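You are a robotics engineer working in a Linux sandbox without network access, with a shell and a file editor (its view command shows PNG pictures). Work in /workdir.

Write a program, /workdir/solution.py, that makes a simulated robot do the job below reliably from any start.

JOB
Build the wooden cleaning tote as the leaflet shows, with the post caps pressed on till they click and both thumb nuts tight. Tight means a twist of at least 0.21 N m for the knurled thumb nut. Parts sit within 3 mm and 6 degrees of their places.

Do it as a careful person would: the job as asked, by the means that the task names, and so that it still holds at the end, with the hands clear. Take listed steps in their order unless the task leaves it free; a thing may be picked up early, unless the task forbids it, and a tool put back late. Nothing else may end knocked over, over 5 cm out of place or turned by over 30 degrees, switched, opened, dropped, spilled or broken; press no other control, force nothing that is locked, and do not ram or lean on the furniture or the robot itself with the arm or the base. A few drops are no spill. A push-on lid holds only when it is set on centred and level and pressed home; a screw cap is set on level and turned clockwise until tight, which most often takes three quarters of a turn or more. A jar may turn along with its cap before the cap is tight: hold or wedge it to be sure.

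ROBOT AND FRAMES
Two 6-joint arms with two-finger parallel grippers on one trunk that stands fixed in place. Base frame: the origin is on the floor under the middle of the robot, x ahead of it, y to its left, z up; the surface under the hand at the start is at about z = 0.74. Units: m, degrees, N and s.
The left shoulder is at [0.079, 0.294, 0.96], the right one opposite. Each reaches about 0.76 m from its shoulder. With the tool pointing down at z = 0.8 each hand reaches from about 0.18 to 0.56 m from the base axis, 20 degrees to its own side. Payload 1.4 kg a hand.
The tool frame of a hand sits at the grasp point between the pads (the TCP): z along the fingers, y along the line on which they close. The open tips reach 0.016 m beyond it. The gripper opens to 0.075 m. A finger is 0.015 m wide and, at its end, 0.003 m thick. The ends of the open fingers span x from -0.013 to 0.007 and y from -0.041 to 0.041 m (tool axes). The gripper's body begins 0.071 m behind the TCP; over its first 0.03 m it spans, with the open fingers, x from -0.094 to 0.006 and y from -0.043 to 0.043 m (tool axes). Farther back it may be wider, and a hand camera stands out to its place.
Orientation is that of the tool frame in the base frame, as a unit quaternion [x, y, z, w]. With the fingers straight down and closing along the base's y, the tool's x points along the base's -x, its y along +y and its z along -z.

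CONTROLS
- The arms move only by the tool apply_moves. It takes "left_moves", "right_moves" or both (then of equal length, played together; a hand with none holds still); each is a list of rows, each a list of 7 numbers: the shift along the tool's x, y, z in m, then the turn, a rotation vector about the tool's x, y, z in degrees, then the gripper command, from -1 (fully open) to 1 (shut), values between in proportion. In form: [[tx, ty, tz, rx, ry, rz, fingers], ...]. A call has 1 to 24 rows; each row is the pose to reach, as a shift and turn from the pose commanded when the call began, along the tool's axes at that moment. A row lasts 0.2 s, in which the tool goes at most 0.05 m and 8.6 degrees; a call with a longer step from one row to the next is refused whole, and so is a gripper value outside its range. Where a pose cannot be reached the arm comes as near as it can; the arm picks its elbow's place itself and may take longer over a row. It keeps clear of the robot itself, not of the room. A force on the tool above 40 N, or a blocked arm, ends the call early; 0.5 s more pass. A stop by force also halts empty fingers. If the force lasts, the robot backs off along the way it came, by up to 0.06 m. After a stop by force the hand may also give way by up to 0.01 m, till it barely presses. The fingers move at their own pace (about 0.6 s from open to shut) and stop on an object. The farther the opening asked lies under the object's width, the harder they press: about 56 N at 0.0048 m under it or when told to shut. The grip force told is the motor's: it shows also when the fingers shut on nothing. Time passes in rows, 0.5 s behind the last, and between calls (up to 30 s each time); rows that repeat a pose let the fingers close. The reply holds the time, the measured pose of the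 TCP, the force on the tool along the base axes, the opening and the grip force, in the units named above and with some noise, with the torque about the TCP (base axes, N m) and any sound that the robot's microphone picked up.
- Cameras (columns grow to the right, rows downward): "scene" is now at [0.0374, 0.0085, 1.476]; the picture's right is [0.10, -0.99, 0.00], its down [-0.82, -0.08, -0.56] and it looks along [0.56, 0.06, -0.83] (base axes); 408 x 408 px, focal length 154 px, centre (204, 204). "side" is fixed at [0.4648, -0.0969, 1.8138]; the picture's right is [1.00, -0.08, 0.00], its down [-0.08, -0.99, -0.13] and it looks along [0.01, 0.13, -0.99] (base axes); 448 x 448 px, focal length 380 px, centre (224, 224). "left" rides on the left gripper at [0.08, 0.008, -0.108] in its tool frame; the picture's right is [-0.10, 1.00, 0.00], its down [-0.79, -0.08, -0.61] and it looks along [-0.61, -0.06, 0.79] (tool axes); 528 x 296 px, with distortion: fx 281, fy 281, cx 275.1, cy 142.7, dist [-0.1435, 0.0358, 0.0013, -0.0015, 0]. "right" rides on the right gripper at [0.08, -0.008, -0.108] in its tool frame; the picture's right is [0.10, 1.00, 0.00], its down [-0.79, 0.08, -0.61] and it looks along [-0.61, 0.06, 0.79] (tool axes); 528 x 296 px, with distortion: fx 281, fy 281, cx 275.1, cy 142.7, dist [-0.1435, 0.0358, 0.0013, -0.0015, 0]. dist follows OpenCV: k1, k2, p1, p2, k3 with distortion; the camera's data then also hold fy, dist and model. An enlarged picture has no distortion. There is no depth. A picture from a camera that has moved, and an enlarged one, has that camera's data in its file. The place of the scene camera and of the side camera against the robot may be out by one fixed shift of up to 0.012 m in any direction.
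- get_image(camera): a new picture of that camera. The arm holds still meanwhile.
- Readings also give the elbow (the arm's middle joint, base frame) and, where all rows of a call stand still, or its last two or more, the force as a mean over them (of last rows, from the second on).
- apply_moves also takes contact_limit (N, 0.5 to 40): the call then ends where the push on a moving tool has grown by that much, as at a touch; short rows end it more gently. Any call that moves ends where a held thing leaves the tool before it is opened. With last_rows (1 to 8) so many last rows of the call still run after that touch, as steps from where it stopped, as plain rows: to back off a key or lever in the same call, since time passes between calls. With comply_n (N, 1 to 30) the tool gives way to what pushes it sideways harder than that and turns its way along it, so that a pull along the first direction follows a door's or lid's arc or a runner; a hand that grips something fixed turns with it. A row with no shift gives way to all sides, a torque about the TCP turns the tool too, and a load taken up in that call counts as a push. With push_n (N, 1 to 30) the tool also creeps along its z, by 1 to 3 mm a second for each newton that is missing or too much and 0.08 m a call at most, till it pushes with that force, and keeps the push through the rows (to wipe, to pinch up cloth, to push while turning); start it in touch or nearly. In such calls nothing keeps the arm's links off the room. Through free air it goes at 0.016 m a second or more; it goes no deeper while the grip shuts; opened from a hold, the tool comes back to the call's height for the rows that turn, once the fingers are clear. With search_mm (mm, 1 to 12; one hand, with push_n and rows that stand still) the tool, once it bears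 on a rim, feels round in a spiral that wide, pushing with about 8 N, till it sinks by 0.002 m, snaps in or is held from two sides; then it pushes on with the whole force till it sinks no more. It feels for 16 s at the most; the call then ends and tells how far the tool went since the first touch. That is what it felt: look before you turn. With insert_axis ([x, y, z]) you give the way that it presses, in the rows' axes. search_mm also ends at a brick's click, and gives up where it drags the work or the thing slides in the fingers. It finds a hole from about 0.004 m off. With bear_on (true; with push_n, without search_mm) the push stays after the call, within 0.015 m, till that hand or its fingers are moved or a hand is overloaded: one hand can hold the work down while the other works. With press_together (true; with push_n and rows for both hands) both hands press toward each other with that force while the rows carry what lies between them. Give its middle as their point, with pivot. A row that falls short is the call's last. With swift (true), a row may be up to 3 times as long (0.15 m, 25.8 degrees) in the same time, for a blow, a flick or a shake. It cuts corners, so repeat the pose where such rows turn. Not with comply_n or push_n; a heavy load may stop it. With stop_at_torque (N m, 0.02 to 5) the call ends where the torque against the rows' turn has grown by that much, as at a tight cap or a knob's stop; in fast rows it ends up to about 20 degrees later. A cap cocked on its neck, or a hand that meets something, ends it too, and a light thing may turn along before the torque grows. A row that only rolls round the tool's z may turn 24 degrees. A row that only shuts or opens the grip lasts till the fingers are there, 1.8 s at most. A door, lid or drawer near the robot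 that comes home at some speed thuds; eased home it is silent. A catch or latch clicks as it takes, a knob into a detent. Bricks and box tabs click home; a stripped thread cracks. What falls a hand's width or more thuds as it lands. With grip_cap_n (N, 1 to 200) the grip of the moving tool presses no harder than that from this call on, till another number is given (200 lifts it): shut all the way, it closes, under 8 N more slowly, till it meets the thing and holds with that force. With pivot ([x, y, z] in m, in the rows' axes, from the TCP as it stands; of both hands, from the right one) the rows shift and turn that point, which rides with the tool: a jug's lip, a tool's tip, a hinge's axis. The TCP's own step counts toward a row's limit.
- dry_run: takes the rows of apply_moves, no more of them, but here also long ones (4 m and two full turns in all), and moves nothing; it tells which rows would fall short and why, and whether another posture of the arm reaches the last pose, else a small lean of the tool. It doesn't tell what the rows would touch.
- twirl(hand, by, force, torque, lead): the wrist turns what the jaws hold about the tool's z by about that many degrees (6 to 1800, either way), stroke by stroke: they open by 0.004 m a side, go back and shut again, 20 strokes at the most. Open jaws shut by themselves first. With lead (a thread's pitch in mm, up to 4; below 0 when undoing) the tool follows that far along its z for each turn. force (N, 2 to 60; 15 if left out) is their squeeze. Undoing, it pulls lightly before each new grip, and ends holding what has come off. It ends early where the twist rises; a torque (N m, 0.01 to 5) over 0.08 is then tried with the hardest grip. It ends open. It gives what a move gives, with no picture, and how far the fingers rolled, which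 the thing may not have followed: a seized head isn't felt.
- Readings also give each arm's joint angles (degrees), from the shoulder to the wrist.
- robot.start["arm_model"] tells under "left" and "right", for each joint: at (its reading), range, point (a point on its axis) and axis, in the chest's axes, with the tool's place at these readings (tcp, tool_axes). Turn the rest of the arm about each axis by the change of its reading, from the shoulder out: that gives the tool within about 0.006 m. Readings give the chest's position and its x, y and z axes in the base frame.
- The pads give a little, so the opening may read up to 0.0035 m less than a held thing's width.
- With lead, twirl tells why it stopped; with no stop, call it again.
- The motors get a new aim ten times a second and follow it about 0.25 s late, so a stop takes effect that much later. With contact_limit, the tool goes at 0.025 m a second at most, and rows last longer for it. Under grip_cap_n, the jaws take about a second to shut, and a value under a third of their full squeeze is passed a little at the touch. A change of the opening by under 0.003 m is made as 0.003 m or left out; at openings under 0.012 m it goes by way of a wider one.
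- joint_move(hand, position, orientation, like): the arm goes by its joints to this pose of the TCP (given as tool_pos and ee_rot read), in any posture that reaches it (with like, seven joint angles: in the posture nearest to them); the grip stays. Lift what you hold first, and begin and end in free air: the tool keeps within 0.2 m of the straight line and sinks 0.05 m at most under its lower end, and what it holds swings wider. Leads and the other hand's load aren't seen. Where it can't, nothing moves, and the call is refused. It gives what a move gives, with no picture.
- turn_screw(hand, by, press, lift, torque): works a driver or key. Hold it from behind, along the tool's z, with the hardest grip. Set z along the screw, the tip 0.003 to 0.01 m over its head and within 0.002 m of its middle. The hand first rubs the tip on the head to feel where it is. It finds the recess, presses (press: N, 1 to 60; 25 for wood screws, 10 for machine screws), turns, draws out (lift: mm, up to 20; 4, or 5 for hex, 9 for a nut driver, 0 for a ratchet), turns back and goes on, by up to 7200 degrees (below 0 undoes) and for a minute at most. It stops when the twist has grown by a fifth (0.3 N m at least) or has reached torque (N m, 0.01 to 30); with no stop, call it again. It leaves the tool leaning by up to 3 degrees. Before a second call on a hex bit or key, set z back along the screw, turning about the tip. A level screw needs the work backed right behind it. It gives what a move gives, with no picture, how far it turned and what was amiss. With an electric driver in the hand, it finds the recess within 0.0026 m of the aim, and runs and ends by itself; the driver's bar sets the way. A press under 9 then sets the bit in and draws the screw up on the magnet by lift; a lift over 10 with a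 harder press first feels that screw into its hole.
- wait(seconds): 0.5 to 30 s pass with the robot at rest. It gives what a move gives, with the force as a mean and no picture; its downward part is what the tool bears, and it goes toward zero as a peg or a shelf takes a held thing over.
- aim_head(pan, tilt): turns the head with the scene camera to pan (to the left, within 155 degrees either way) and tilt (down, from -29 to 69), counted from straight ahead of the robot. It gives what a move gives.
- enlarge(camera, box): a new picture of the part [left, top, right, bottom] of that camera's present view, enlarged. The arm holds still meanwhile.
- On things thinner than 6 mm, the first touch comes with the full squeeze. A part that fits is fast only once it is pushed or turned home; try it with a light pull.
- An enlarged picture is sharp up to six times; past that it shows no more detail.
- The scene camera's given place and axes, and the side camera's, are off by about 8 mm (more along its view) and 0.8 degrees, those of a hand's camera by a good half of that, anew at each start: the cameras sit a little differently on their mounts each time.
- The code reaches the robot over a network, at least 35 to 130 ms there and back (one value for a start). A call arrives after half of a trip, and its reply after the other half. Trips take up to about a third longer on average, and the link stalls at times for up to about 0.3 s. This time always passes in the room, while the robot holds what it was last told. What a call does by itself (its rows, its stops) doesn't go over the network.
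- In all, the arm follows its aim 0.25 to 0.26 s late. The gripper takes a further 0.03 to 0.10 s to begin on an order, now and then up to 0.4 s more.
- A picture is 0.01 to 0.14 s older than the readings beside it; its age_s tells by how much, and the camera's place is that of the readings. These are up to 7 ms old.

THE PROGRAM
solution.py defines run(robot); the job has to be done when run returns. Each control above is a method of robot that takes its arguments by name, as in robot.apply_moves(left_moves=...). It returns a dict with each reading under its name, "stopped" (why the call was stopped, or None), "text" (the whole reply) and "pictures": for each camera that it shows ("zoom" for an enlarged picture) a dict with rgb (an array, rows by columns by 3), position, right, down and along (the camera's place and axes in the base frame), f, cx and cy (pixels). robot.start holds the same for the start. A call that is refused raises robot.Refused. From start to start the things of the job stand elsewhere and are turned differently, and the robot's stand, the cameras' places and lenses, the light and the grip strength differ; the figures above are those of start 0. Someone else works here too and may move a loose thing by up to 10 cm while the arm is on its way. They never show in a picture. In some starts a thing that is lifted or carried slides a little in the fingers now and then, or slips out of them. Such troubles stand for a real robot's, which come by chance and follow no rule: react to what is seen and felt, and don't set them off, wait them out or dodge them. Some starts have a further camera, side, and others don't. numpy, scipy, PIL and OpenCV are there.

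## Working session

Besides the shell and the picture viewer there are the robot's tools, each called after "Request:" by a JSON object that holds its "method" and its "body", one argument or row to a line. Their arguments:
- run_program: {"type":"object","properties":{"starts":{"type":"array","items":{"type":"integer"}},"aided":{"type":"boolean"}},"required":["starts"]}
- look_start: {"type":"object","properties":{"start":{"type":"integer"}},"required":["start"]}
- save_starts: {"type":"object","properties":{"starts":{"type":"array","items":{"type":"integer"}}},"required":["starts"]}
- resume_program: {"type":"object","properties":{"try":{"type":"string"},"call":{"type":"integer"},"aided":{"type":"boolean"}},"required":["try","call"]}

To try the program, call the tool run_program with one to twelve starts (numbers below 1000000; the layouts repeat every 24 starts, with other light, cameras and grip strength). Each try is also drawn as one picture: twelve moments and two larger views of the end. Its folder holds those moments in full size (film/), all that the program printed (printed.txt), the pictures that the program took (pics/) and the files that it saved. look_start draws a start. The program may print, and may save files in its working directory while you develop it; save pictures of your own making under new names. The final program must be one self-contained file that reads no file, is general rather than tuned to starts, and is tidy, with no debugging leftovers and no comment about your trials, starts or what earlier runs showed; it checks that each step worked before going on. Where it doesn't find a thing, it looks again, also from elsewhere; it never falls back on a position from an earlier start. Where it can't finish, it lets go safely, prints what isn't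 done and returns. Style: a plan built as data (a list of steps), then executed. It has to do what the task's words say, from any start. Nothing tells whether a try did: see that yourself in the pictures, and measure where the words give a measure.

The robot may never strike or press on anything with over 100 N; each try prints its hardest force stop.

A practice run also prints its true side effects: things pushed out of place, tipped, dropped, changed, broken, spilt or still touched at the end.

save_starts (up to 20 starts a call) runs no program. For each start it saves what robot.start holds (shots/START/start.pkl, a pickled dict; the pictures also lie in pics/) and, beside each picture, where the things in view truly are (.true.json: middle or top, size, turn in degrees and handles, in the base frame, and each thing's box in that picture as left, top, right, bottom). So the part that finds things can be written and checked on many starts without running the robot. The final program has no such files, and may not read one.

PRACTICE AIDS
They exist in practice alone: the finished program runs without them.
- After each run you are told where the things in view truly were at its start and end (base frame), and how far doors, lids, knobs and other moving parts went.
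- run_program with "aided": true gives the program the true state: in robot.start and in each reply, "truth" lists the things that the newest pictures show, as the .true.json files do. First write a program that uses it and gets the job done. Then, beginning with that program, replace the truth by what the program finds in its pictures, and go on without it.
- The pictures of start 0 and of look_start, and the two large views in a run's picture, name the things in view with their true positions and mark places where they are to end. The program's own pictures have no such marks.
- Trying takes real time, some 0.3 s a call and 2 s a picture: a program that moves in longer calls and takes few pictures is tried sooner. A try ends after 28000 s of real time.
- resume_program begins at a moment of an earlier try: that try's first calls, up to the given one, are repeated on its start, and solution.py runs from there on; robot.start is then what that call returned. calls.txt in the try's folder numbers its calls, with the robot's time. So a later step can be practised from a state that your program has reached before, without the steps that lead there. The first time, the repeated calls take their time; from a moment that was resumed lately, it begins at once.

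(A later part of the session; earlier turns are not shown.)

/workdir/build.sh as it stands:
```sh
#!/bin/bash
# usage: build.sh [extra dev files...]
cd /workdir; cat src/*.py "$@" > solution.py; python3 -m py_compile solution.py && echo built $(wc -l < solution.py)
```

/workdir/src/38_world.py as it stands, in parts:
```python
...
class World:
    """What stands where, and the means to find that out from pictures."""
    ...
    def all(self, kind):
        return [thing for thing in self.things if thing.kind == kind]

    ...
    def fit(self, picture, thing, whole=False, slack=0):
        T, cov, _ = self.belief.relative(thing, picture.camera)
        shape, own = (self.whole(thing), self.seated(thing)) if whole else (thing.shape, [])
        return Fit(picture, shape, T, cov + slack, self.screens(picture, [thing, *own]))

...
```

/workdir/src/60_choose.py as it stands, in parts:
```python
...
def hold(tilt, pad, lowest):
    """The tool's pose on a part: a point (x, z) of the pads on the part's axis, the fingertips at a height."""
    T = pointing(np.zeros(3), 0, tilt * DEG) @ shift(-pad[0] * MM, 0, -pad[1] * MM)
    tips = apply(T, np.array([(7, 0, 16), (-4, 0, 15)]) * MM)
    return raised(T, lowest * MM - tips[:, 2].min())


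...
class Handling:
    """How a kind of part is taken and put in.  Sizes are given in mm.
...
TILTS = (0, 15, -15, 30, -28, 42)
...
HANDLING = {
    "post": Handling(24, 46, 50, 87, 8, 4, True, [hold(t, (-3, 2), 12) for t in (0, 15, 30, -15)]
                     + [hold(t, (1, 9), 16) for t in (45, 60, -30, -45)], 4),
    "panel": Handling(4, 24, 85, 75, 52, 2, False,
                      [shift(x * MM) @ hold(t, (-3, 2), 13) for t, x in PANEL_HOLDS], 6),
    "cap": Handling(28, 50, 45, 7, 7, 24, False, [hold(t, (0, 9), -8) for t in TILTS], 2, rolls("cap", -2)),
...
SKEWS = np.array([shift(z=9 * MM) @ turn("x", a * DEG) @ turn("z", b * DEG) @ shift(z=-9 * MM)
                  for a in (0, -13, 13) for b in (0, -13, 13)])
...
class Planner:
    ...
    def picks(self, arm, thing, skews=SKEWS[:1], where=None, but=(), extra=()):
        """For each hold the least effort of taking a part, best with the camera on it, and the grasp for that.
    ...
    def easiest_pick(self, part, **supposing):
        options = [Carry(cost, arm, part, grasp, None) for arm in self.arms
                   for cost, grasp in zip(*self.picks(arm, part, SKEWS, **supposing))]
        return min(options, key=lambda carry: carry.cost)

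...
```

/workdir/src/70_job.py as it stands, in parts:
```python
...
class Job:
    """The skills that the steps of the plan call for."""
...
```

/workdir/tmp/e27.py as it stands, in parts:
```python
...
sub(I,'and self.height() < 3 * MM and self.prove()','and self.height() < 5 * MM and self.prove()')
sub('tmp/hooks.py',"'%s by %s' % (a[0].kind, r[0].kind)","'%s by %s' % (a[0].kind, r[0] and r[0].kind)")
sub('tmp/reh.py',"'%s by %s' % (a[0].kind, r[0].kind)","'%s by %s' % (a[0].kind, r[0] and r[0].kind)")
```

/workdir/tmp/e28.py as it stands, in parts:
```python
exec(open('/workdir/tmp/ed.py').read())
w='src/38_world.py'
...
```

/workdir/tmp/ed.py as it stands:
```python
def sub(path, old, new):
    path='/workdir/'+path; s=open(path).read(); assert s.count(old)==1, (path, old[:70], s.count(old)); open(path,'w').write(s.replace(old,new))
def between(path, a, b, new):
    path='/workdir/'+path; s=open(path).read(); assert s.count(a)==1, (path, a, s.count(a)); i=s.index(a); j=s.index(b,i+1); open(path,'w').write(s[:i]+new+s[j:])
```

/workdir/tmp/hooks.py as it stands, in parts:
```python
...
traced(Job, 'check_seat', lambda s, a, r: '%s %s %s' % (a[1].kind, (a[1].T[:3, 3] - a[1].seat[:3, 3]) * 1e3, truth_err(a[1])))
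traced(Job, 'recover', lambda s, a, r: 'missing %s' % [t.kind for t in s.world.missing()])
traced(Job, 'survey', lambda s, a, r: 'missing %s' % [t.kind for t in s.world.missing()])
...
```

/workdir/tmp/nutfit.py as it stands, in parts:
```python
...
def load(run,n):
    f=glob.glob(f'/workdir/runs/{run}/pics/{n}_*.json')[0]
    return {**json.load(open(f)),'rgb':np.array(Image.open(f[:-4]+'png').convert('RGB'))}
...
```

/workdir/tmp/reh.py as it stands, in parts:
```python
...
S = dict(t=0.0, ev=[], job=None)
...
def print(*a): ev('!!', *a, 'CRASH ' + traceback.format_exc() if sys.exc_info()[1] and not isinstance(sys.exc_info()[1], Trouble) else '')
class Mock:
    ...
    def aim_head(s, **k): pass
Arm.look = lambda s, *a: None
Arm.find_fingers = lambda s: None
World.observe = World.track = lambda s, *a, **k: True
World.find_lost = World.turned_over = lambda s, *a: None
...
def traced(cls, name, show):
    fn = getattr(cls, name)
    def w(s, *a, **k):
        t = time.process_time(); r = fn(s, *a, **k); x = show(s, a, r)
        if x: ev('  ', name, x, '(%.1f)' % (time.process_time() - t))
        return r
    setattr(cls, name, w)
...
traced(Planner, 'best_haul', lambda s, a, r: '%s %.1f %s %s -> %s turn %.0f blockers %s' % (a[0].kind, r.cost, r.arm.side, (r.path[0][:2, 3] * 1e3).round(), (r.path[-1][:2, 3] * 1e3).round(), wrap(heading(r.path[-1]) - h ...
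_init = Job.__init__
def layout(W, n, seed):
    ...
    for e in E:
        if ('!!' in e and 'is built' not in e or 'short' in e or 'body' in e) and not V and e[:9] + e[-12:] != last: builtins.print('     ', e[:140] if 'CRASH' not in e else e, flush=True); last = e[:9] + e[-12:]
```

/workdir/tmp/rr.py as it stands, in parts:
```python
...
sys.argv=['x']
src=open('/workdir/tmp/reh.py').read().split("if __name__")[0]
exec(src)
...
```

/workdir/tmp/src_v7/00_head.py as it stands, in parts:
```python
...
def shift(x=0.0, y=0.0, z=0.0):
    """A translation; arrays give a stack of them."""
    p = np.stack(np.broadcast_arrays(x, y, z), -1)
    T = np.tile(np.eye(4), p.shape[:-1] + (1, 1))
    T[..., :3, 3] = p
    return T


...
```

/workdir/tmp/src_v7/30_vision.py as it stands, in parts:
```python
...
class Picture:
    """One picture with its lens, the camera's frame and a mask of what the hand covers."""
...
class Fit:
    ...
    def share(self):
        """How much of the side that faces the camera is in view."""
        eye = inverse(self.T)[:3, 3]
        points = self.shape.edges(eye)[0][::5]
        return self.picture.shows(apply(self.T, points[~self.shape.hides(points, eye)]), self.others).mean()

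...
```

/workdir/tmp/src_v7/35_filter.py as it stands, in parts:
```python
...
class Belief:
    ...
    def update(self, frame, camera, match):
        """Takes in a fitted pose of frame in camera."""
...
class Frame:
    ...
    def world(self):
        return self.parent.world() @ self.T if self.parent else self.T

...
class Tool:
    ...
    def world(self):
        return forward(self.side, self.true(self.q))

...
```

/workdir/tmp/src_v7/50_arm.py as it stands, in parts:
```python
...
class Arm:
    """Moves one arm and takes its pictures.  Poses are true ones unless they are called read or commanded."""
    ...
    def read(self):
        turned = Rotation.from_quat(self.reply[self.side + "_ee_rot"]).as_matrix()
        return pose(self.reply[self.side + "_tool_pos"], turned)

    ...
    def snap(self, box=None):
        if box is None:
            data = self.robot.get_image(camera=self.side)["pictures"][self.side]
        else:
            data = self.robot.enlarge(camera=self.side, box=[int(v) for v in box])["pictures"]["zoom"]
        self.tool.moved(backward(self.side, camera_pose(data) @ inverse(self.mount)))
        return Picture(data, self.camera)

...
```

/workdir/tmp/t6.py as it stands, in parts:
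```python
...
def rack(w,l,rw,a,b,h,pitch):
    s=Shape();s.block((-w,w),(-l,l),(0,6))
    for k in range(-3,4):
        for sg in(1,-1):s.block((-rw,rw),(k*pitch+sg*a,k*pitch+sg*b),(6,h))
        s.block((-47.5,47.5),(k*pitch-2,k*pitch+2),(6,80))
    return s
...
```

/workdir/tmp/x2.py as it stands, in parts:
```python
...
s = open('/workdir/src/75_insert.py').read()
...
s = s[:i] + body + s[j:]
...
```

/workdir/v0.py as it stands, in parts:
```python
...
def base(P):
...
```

```bash
cd /workdir; python3 - <<'E'
exec(open('/workdir/tmp/ed.py').read())
sub('tmp/reh.py','''Arm.look = lambda s, *a: None
''','''def snap(s, box=None):
    d = dict(s.robot.start['pictures'][s.side]); d['rgb'] = np.zeros((74, 132, 3), np.uint8); d['f'] /= 4; d['cx'] /= 4; d['cy'] /= 4
    return Picture(d, s.camera)
Arm.snap = snap
def see(s, pic, thing, *a, **k):
    if thing.parent is s.table and thing.kind in HANDLING and s.fit(pic, thing).share() < .4: return None
    return True
''')
sub('tmp/reh.py','World.observe = World.track = lambda s, *a, **k: True','World.observe = World.track = see')
sub('tmp/reh.py',"_init = Job.__init__","traced(Job, 'seen_from_aside', lambda s, a, r: '!! %s %s %s' % (a[1].kind, (a[1].world()[:2, 3] * 1e3).round(), r))\n_init = Job.__init__")
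sub('tmp/reh.py',"if ('!!' in e and 'is built' not in e or","if ('!!' in e and 'is built' not in e and 'holds fast' not in e or")
E
OMP_NUM_THREADS=1 timeout 200 python3 tmp/reh.py -v 85 2>&1 | grep -v "holds fast" | head -60 | cut -c1-200
```

```text
[   0] survey the table
[   9] calibrate the arms
[  60] look for hidden parts
[  60] draw the rack within reach
[  60] set the base within reach
[  60]    best_haul base 4.3 left [323. 115.] -> [350. 120.] turn 0 blockers [] (0.0)
[  60] put in the corner post 1
[  60]    supply post 0.7 left [ 295. -147.]  (0.1)
[ 106] put in the corner post 2
[ 106]    supply post 1.4 right [ 343. -268.] FERRY [ 290. -160.] (1.0)
[ 133]    put_down [ 290. -160.] up 1.00 right (0.2)
[ 174] put in the corner post 3
[ 174]    supply post 0.4 right [ 416. -361.]  (0.1)
[ 211] put in the corner post 4
[ 211]    supply post 1.1 right [ 208. -227.] FERRY [ 290. -260.] (0.4)
[ 229]    put_down [ 290. -260.] up 1.00 right (0.2)
[ 261] lay out the parts that the tote would hem in
[ 261]    hemmed_in [('nut', array([189.,  43.]))] (14.7)
[ 271]    seen_from_aside !! nut [189.  43.] True (0.3)
[ 294]    put_down [ 430. -110.] up 1.00 right (0.6)
[ 294]    best_haul base 3.2 left [323. 115.] -> [350. 140.] turn 0 blockers [] (0.2)
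[ 294] put in the yellow divider
[ 294]    supply panel 1.6 left [414. 423.]  (0.1)
[ 342] put in the white side panel 1
[ 342]    supply panel 1.6 left [278. 430.]  (0.6)
[ 382] put in the white side panel 2
[ 382]    supply panel 1.2 left [380. 425.]  (0.4)
[ 419] put in the white side panel 3
[ 419]    supply panel 0.5 left [482. 420.]  (0.2)
[ 459] put in the white side panel 4
[ 459]    supply panel 0.2 left [346. 427.]  (0.1)
[ 501] put in the blue end panel 1
[ 501]    supply panel 0.2 left [312. 428.]  (0.2)
[ 535] put in the blue end panel 2
[ 535]    supply panel 0.2 left [448. 422.]  (0.1)
[ 572] press on the post cap 1
[ 572]    supply cap 0.0 left [354. -77.]  (0.4)
[ 598] press on the post cap 2
[ 598]    supply cap 0.0 left [295. -91.]  (0.3)
[ 624] press on the post cap 3
[ 624]    supply cap 0.0 right [ 356. -191.]  (0.4)
[ 653] press on the post cap 4
[ 653]    supply cap 0.6 right [195. -43.] FERRY [310. -85.] (3.1)
[ 675]    put_down [310. -85.] up 1.00 right (0.6)
[ 709] lay on the handle bar
[ 709]    supply bar 1.2 left [236. 324.] FERRY [370. 315.] (0.6)
[ 730]    put_down [370. 315.] up 1.00 left (0.4)
[ 754] screw on the thumb nut 1
[ 754]    supply nut 1.4 right [ 430. -110.]  (0.3)
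[ 812]    stroke 31
[ 814] screw on the thumb nut 2
[ 814]    supply nut 0.4 right [ 423. -226.] FERRY [ 330. -110.] (1.2)
[ 845]    put_down [ 330. -110.] up 1.00 right (0.3)
[ 909]    stroke 30
[ 911] put the rack back
[ 911] take the hands clear
[ 919] !! The tote is built. 
85 OK   t 919 cpu 47 maxcost 1.6 putdowns 6 hauls ['b', 'b'] strokes ['31', '30']
```

```bash
cd /workdir; (OMP_NUM_THREADS=1 python3 tmp/reh.py 78 64 66 67 68 69 85:1 85:2 85:3 > tmp/reh_a.txt 2>&1 &
OMP_NUM_THREADS=1 python3 tmp/reh.py 70 71 84 86 113 78:1 78:2 85:4 85:5 > tmp/reh_b.txt 2>&1 & wait) ; cut -c1-200 tmp/reh_a.txt; echo; cut -c1-200 tmp/reh_b.txt
```

```text
78 OK   t 946 cpu 35 maxcost 1.6 putdowns 5 hauls ['b', 'b'] strokes ['21', '31']
64 OK   t 970 cpu 32 maxcost 3.2 putdowns 6 hauls ['r', 'b', 'r'] strokes ['21', '31']
66 OK   t 953 cpu 37 maxcost 2.5 putdowns 5 hauls ['r', 'b', 'r'] strokes ['31', '26']
67 OK   t 1013 cpu 31 maxcost 1.6 putdowns 7 hauls ['r', 'b', 'r'] strokes ['25', '31']
68 OK   t 903 cpu 32 maxcost 2.7 putdowns 4 hauls ['b'] strokes ['31', '25']
69 OK   t 1067 cpu 37 maxcost 5.2 putdowns 8 hauls ['r', 'b', 'r'] strokes ['24', '30']
85:1 OK   t 936 cpu 55 maxcost 1.6 putdowns 7 hauls ['b', 'b'] strokes ['31', '31']
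         seen_from_aside !! nut [192.  83.] True (0.2)
85:2 OK   t 938 cpu 66 maxcost 1.8 putdowns 6 hauls ['b', 'b', 'b'] strokes ['31', '25']
85:3 FAIL t 815 cpu 49 maxcost inf putdowns 4 hauls ['b', 'b'] strokes ['31']
         seen_from_aside !! cap [181. -70.] True (0.5)
      !! screw on the thumb nut 2: there is no way to get at a nut 
      !! screw on the thumb nut 2: no thumb nut 2 is to be seen 
      !! Not done: screw on the thumb nut 2; put the rack back; take the hands clear 

70 OK   t 965 cpu 37 maxcost 1.6 putdowns 5 hauls ['r', 'b', 'r'] strokes ['21', '31']
71 OK   t 964 cpu 41 maxcost 1.7 putdowns 7 hauls ['b', 'b'] strokes ['21', '31']
84 OK   t 940 cpu 29 maxcost 1.9 putdowns 5 hauls ['r', 'b', 'r'] strokes ['31', '24']
86 OK   t 996 cpu 37 maxcost 1.6 putdowns 6 hauls ['r', 'b', 'r'] strokes ['31', '31']
113 OK   t 917 cpu 34 maxcost 3.0 putdowns 5 hauls ['r', 'b', 'r'] strokes ['24', '31']
78:1 OK   t 934 cpu 34 maxcost 1.6 putdowns 5 hauls ['b', 'b'] strokes ['24', '31']
78:2 OK   t 903 cpu 43 maxcost 1.6 putdowns 4 hauls ['b', 'b', 'b', 'b'] strokes ['25', '31']
      !! set the base within reach: there is no free way for the arm 
85:4 OK   t 919 cpu 52 maxcost 1.6 putdowns 5 hauls ['b', 'b'] strokes ['31', '30']
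         seen_from_aside !! nut [205.  26.] True (0.3)
85:5 OK   t 930 cpu 55 maxcost 1.6 putdowns 6 hauls ['b', 'b'] strokes ['31', '31']
         seen_from_aside !! nut [201.  61.] True (0.4)
```

```bash
cd /workdir; cat > tmp/r3.py <<'E'
import sys
sys.argv=['x']
exec(open('/workdir/tmp/reh.py').read().split("if __name__")[0])
S.update(t=0.0, ev=[], which=(85,3))
job=Job(Mock()); W=job.world; P=job.planner
for t in W.things:
    if t.kind in HANDLING and t.parent is W.table:
        c=P.easiest_pick(t); d=P.easiest_pick(t,but=[x for x in W.things if x.kind!='stand'])
        builtins.print(t.kind,(t.T[:2,3]*1e3).round(),'%.1f'%c.cost,c.arm.side,'alone %.1f'%d.cost)
builtins.print('base',W.base.T[:2,3]*1e3,'rack',W.rack.T[:2,3]*1e3)
t=W.all('nut')[0]
for x in (.17,.175,.18,.185,.19,.2,.22):
    row=[]
    for y in np.arange(-.5,.51,.05):
        t.T=shift(x,y,.0075); row.append('%4.1f'%P.easiest_pick(t,but=[x for x in W.things if x.kind!='stand']).cost)
    builtins.print(x,' '.join(row))
E
OMP_NUM_THREADS=1 python3 tmp/r3.py; grep -ho "post cap middle \[[^]]*\]" runs/*/printed.txt 2>/dev/null | head -3; python3 - <<'E'
import pickle,glob,numpy as np
for f in sorted(glob.glob('/workdir/tmp/W*.pkl')):
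    D=pickle.load(open(f,'rb'))
    L=[(k,int(T[0,3]*1e3),int(T[1,3]*1e3)) for k,T,c,ok,_ in D[:-1] if ok and k in('nut','cap','post') and T[0,3]<.215]
    if L: print(f[-9:],L)
E
```

```text
bar [206. 299.] 2.6 left alone 0.9
post [ 201. -252.] 1.3 right alone 1.1
post [ 336. -301.] 0.0 right alone 0.0
post [ 291. -184.] 0.0 right alone 0.0
post [ 421. -410.] 0.0 right alone 0.0
nut [ 407. -226.] 0.0 right alone 0.0
nut [171.  16.] inf left alone inf
cap [ 346. -248.] 0.0 right alone 0.0
cap [ 274. -124.] 0.1 right alone 0.0
cap [181. -70.] 6.4 left alone 2.7
cap [341. -88.] 0.0 right alone 0.0
base [301.7  93.5] rack [345.5 405.7]
0.17  0.0  1.1  inf  inf  inf  inf  inf  inf  inf  inf  inf  inf  inf  inf  inf 16.6 12.8  6.6  6.9  1.1  0.0
0.175  0.0  1.1  inf  inf  inf  inf  inf  inf  inf  inf  inf  inf  inf  3.2  2.7  2.3  2.0  1.9  1.9  1.0  0.0
0.18  0.0  1.0  2.8 12.0  inf  inf  inf  8.5  3.3  3.0  2.7  2.3  2.3  2.1  1.8  1.5  1.3  1.4  1.5  0.4  0.0
0.185  0.0  1.0  2.0  2.8  8.5  inf 13.0  6.9  1.8  1.7  1.7  1.6  1.5  1.3  1.1  1.2  1.3  1.4  1.4  0.4  0.0
0.19  0.0  0.9  1.2  1.7  2.3  2.9  3.3  2.1  1.3  1.2  1.1  1.1  1.1  1.1  1.1  1.1  1.1  1.2  1.2  0.3  0.0
0.2  0.0  0.3  1.0  0.9  0.9  0.8  0.7  0.8  1.0  1.0  0.9  0.9  0.9  0.9  0.9  0.9  0.9  0.9  0.9  0.3  0.0
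0.22  0.0  0.0  0.4  0.4  0.5  0.4  0.4  0.5  0.7  0.5  0.4  0.3  0.3  0.3  0.3  0.3  0.3  0.3  0.3  0.0  0.0
p/W11.pkl [('post', 200, -338), ('post', 195, -374), ('cap', 212, -158)]
p/W13.pkl [('post', 210, -222), ('nut', 192, 46), ('cap', 198, -39)]
p/W15.pkl [('nut', 187, -21), ('cap', 208, -194)]
p/W44.pkl [('nut', 205, -248), ('cap', 210, -53)]
p/W57.pkl [('post', 184, 57)]
mp/W6.pkl [('nut', 214, 197), ('cap', 190, -77)]
p/W85.pkl [('post', 207, -226), ('nut', 189, 43), ('cap', 195, -43)]
mp/W9.pkl [('post', 204, -205), ('post', 176, 63)]
```

```bash
cd /workdir; cat > tmp/r4.py <<'E'
import sys
sys.argv=['x']
exec(open('/workdir/tmp/reh.py').read().split("if __name__")[0])
S.update(t=0.0, ev=[], which=(85,3))
job=Job(Mock()); W=job.world; P=job.planner
for a in job.arms: a.tool.errors[:]=0
t=W.all('nut')[0]; but=[x for x in W.things if x.kind!='stand']
def table(name,holds,lift=45):
    HANDLING['nut']=Handling(28,50,lift,9.5,8,24,False,holds,2)
    builtins.print(name)
    for x in (.16,.165,.17,.175,.18,.185):
        row=[]
        for y in np.arange(-.4,.01,.05):
            t.T=shift(x,y,.0075); best=min((c,k) for a in job.arms for k,c in enumerate(P.picks(a,t,SKEWS,but=but)[0]))
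            row.append('%4.1f/%d'%best)
        builtins.print(' ',x,' '.join(row))
table('now',[hold(t,(0,9),-5) for t in TILTS])
table('more tilts',[hold(t,(0,9),-5) for t in TILTS+(55,65,-36,-42)])
table('off centre',[hold(t,(0,9),-5) for t in TILTS]+[hold(t,(5,13),-5) for t in (30,42,55,65)]+[hold(t,(-4,13),-5) for t in (-15,-28,-36)])
table('low lift',[hold(t,(0,9),-5) for t in TILTS+(55,65,-36,-42)],20)
E
OMP_NUM_THREADS=1 python3 tmp/r4.py
```

```text
now
  0.16  inf/0  inf/0  inf/0  inf/0  inf/0  inf/0  inf/0  inf/0  inf/0
  0.165  inf/0  inf/0  inf/0  inf/0  inf/0  inf/0  inf/0  inf/0  inf/0
  0.17  inf/0  inf/0  inf/0  inf/0  inf/0  inf/0  inf/0  inf/0  inf/0
  0.175  6.6/2  6.6/2 12.7/4 12.7/4  6.6/2  6.6/2  6.6/2  6.6/2  6.6/2
  0.18  2.2/4  2.2/4  2.2/4  2.2/4  2.2/4  2.2/4  2.2/4  2.2/4  2.2/4
  0.185  1.3/4  1.3/4  1.3/4  1.3/4  1.3/4  1.3/4  1.3/4  1.3/4  1.3/4
more tilts
  0.16  inf/0  inf/0  inf/0  inf/0  inf/0  inf/0  inf/0  inf/0  inf/0
  0.165  inf/0  inf/0  inf/0  inf/0  inf/0  inf/0  inf/0  inf/0  inf/0
  0.17  inf/0  inf/0  inf/0  inf/0  inf/0  inf/0  inf/0  inf/0  inf/0
  0.175  6.6/2  6.6/2 12.7/4 12.7/4  6.6/2  6.6/2  6.6/2  6.6/2  6.6/2
  0.18  2.2/4  2.2/4  2.2/4  2.2/4  2.2/4  2.2/4  2.2/4  2.2/4  2.2/4
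  0.185  1.3/4  1.3/4  1.3/4  1.3/4  1.3/4  1.3/4  1.3/4  1.3/4  1.3/4
off centre
  0.16  inf/0  inf/0  inf/0  inf/0  inf/0  inf/0  inf/0  inf/0  inf/0
  0.165  inf/0  inf/0  inf/0  inf/0  inf/0  inf/0  inf/0  inf/0  inf/0
  0.17  inf/0  inf/0  inf/0  inf/0  inf/0  inf/0  inf/0  inf/0  inf/0
  0.175  6.6/2  6.6/2 12.7/4 12.7/4  6.6/2  6.6/2  6.6/2  6.6/2  6.6/2
  0.18  2.2/4  2.2/4  2.2/4  2.2/4  2.2/4  2.2/4  2.2/4  2.2/4  2.2/4
  0.185  1.3/4  1.3/4  1.3/4  1.3/4  1.3/4  1.3/4  1.3/4  1.3/4  1.3/4
low lift
  0.16  7.8/8  7.8/8  7.8/8  7.8/8  7.8/8  7.8/8  7.8/8  7.8/8  7.8/8
  0.165  2.4/8  2.4/8  2.4/8  2.4/8  2.4/8  2.4/8  2.4/8  2.4/8  2.4/8
  0.17  1.8/8  1.8/8  1.8/8  1.8/8  1.8/8  1.8/8  1.8/8  1.8/8  1.8/8
  0.175  1.0/4  1.0/4  1.0/4  1.0/4  1.0/4  1.0/4  1.0/4  1.0/4  1.0/4
  0.18  0.9/4  0.9/4  0.9/4  0.9/4  0.9/4  0.9/4  0.9/4  0.9/4  0.9/4
  0.185  0.9/4  0.9/4  0.9/4  0.9/4  0.9/4  0.9/4  0.9/4  0.9/4  0.9/4
```

```bash
cd /workdir; python3 - <<'E'
import pickle,glob,numpy as np,re
rows={}
for f in sorted(glob.glob('/workdir/tmp/W*.pkl')):
    n=int(re.findall(r'W(\d+)',f)[0]); D=pickle.load(open(f,'rb'))
    g=lambda kind:[T for k,T,c,ok,_ in D[:-1] if ok and k in kind]
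    xs=sorted(int(T[0,3]*1e3) for T in g(('nut','cap','post')))
    e=D[-1]; near=e[np.argmin(e[:,0])]
    rows[n%24]=(int(g(('leaflet',))[0][0,3]*1e3) if g(('leaflet',)) else -1,int(g(('base',))[0][0,3]*1e3),int(g(('rack',))[0][0,3]*1e3),int(near[2]*1e3),xs)
for n,r in sorted(rows.items(),key=lambda r:r[1][0]): print(n,*r)
E
```

```text
13 494 323 379 250 [189, 195, 207, 295, 295, 342, 354, 356, 416, 422]
9 494 388 283 250 [176, 204, 234, 271, 351, 355, 358, 430, 435, 442]
11 500 460 416 250 [195, 200, 212, 260, 339, 375, 389, 438, 460, 468]
6 540 415 407 250 [217, 245, 269, 284, 344, 401, 434, 484, 499]
5 544 417 380 250 [218, 270, 293, 306, 366, 367, 368, 464, 478, 486]
15 551 477 312 250 [187, 208, 267, 274, 296, 368, 410, 463, 465, 502]
20 554 447 463 250 [217, 220, 241, 271, 308, 315, 348, 463, 470, 477]
1 590 481 521 250 [265, 271, 273, 318, 403, 428, 463, 493, 518, 542]
8 592 548 402 250 [254, 266, 281, 286, 349, 351, 352, 410, 463, 506]
17 596 469 469 250 [318, 345, 346, 373, 431, 443, 473, 488, 488, 629]
3 600 474 452 250 [265, 310, 361, 366, 399, 429, 453, 484, 491, 526]
23 600 477 382 250 [253, 294, 406, 428, 456, 470, 497, 513, 530, 562]
2 602 399 433 250 [252, 253, 302, 322, 353, 383, 409, 464, 546, 555]
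14 606 487 490 250 [260, 308, 411, 421, 422, 468, 489, 496, 542, 548]
12 608 647 473 250 [296, 296, 373, 380, 380, 429, 456, 460, 474, 542]
22 611 485 545 250 [243, 269, 282, 285, 286, 328, 369, 376, 461, 502]
0 623 558 456 270 [325, 381, 407, 429, 475, 498, 509, 525, 574, 574]
19 639 653 496 250 [325, 344, 349, 358, 394, 438, 474, 477, 492, 589]
7 646 514 556 250 [314, 332, 351, 355, 424, 478, 497, 582, 592, 609]
18 648 509 521 250 [308, 341, 343, 423, 446, 504, 548, 549, 591, 595]
10 652 514 556 256 [302, 315, 350, 392, 442, 503, 503, 537, 649, 674]
16 656 501 551 254 [320, 374, 381, 382, 435, 464, 487, 530, 564, 647]
4 660 549 564 250 [349, 351, 356, 401, 466, 495, 531, 561, 585, 670]
21 691 500 481 250 [307, 378, 432, 452, 539, 551, 561, 607, 614, 695]
```

```bash
cd /workdir; python3 - <<'E'
exec(open('/workdir/tmp/ed.py').read())
sub('tmp/hooks.py',"traced(Job, 'recover'","traced(Job, 'seen_from_aside', lambda s, a, r: 'ASIDE %s %s' % (a[1].kind, r))\ntraced(Job, 'recover'")
E
sed -n '120,200p' tmp/hooks.py; cat sm.sh; ./build.sh tmp/hooks.py
```

```text
    log('STEP', step.name, 'real %.0f cpu %.0f' % (time.time() - DEV['t0'], time.process_time()))
    return _attempt(job, step, n)
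_run = run
def run(robot):
    DEV['out'] = open('out.txt', 'w', buffering=1)
    log(os.getcwd())
    if DEV['plan']: PLAN[:] = DEV['plan']
    try: _run(Spy(robot))
    except Exception: log('CRASH', traceback.format_exc()); builtins.print('CRASH')
    seated_truth(); log('END real %.0f cpu %.0f' % (time.time() - DEV['t0'], time.process_time()))
#!/bin/bash
# summary of a run: sm.sh NNN
for d in /workdir/runs/$1_start*; do echo "== ${d##*/} $(grep END $d/out.txt | tail -1)"; grep "PRINT\|CRASH\|left the tool\|heard: [^s]" $d/out.txt | grep -v "REPLY.*torque grew" | cut -c1-130 | sed 's/  */ /g' | awk '{k=$0; sub(/^[^]]*\]/,"",k); print}' | head -${2:-14}; done
built 2772
```

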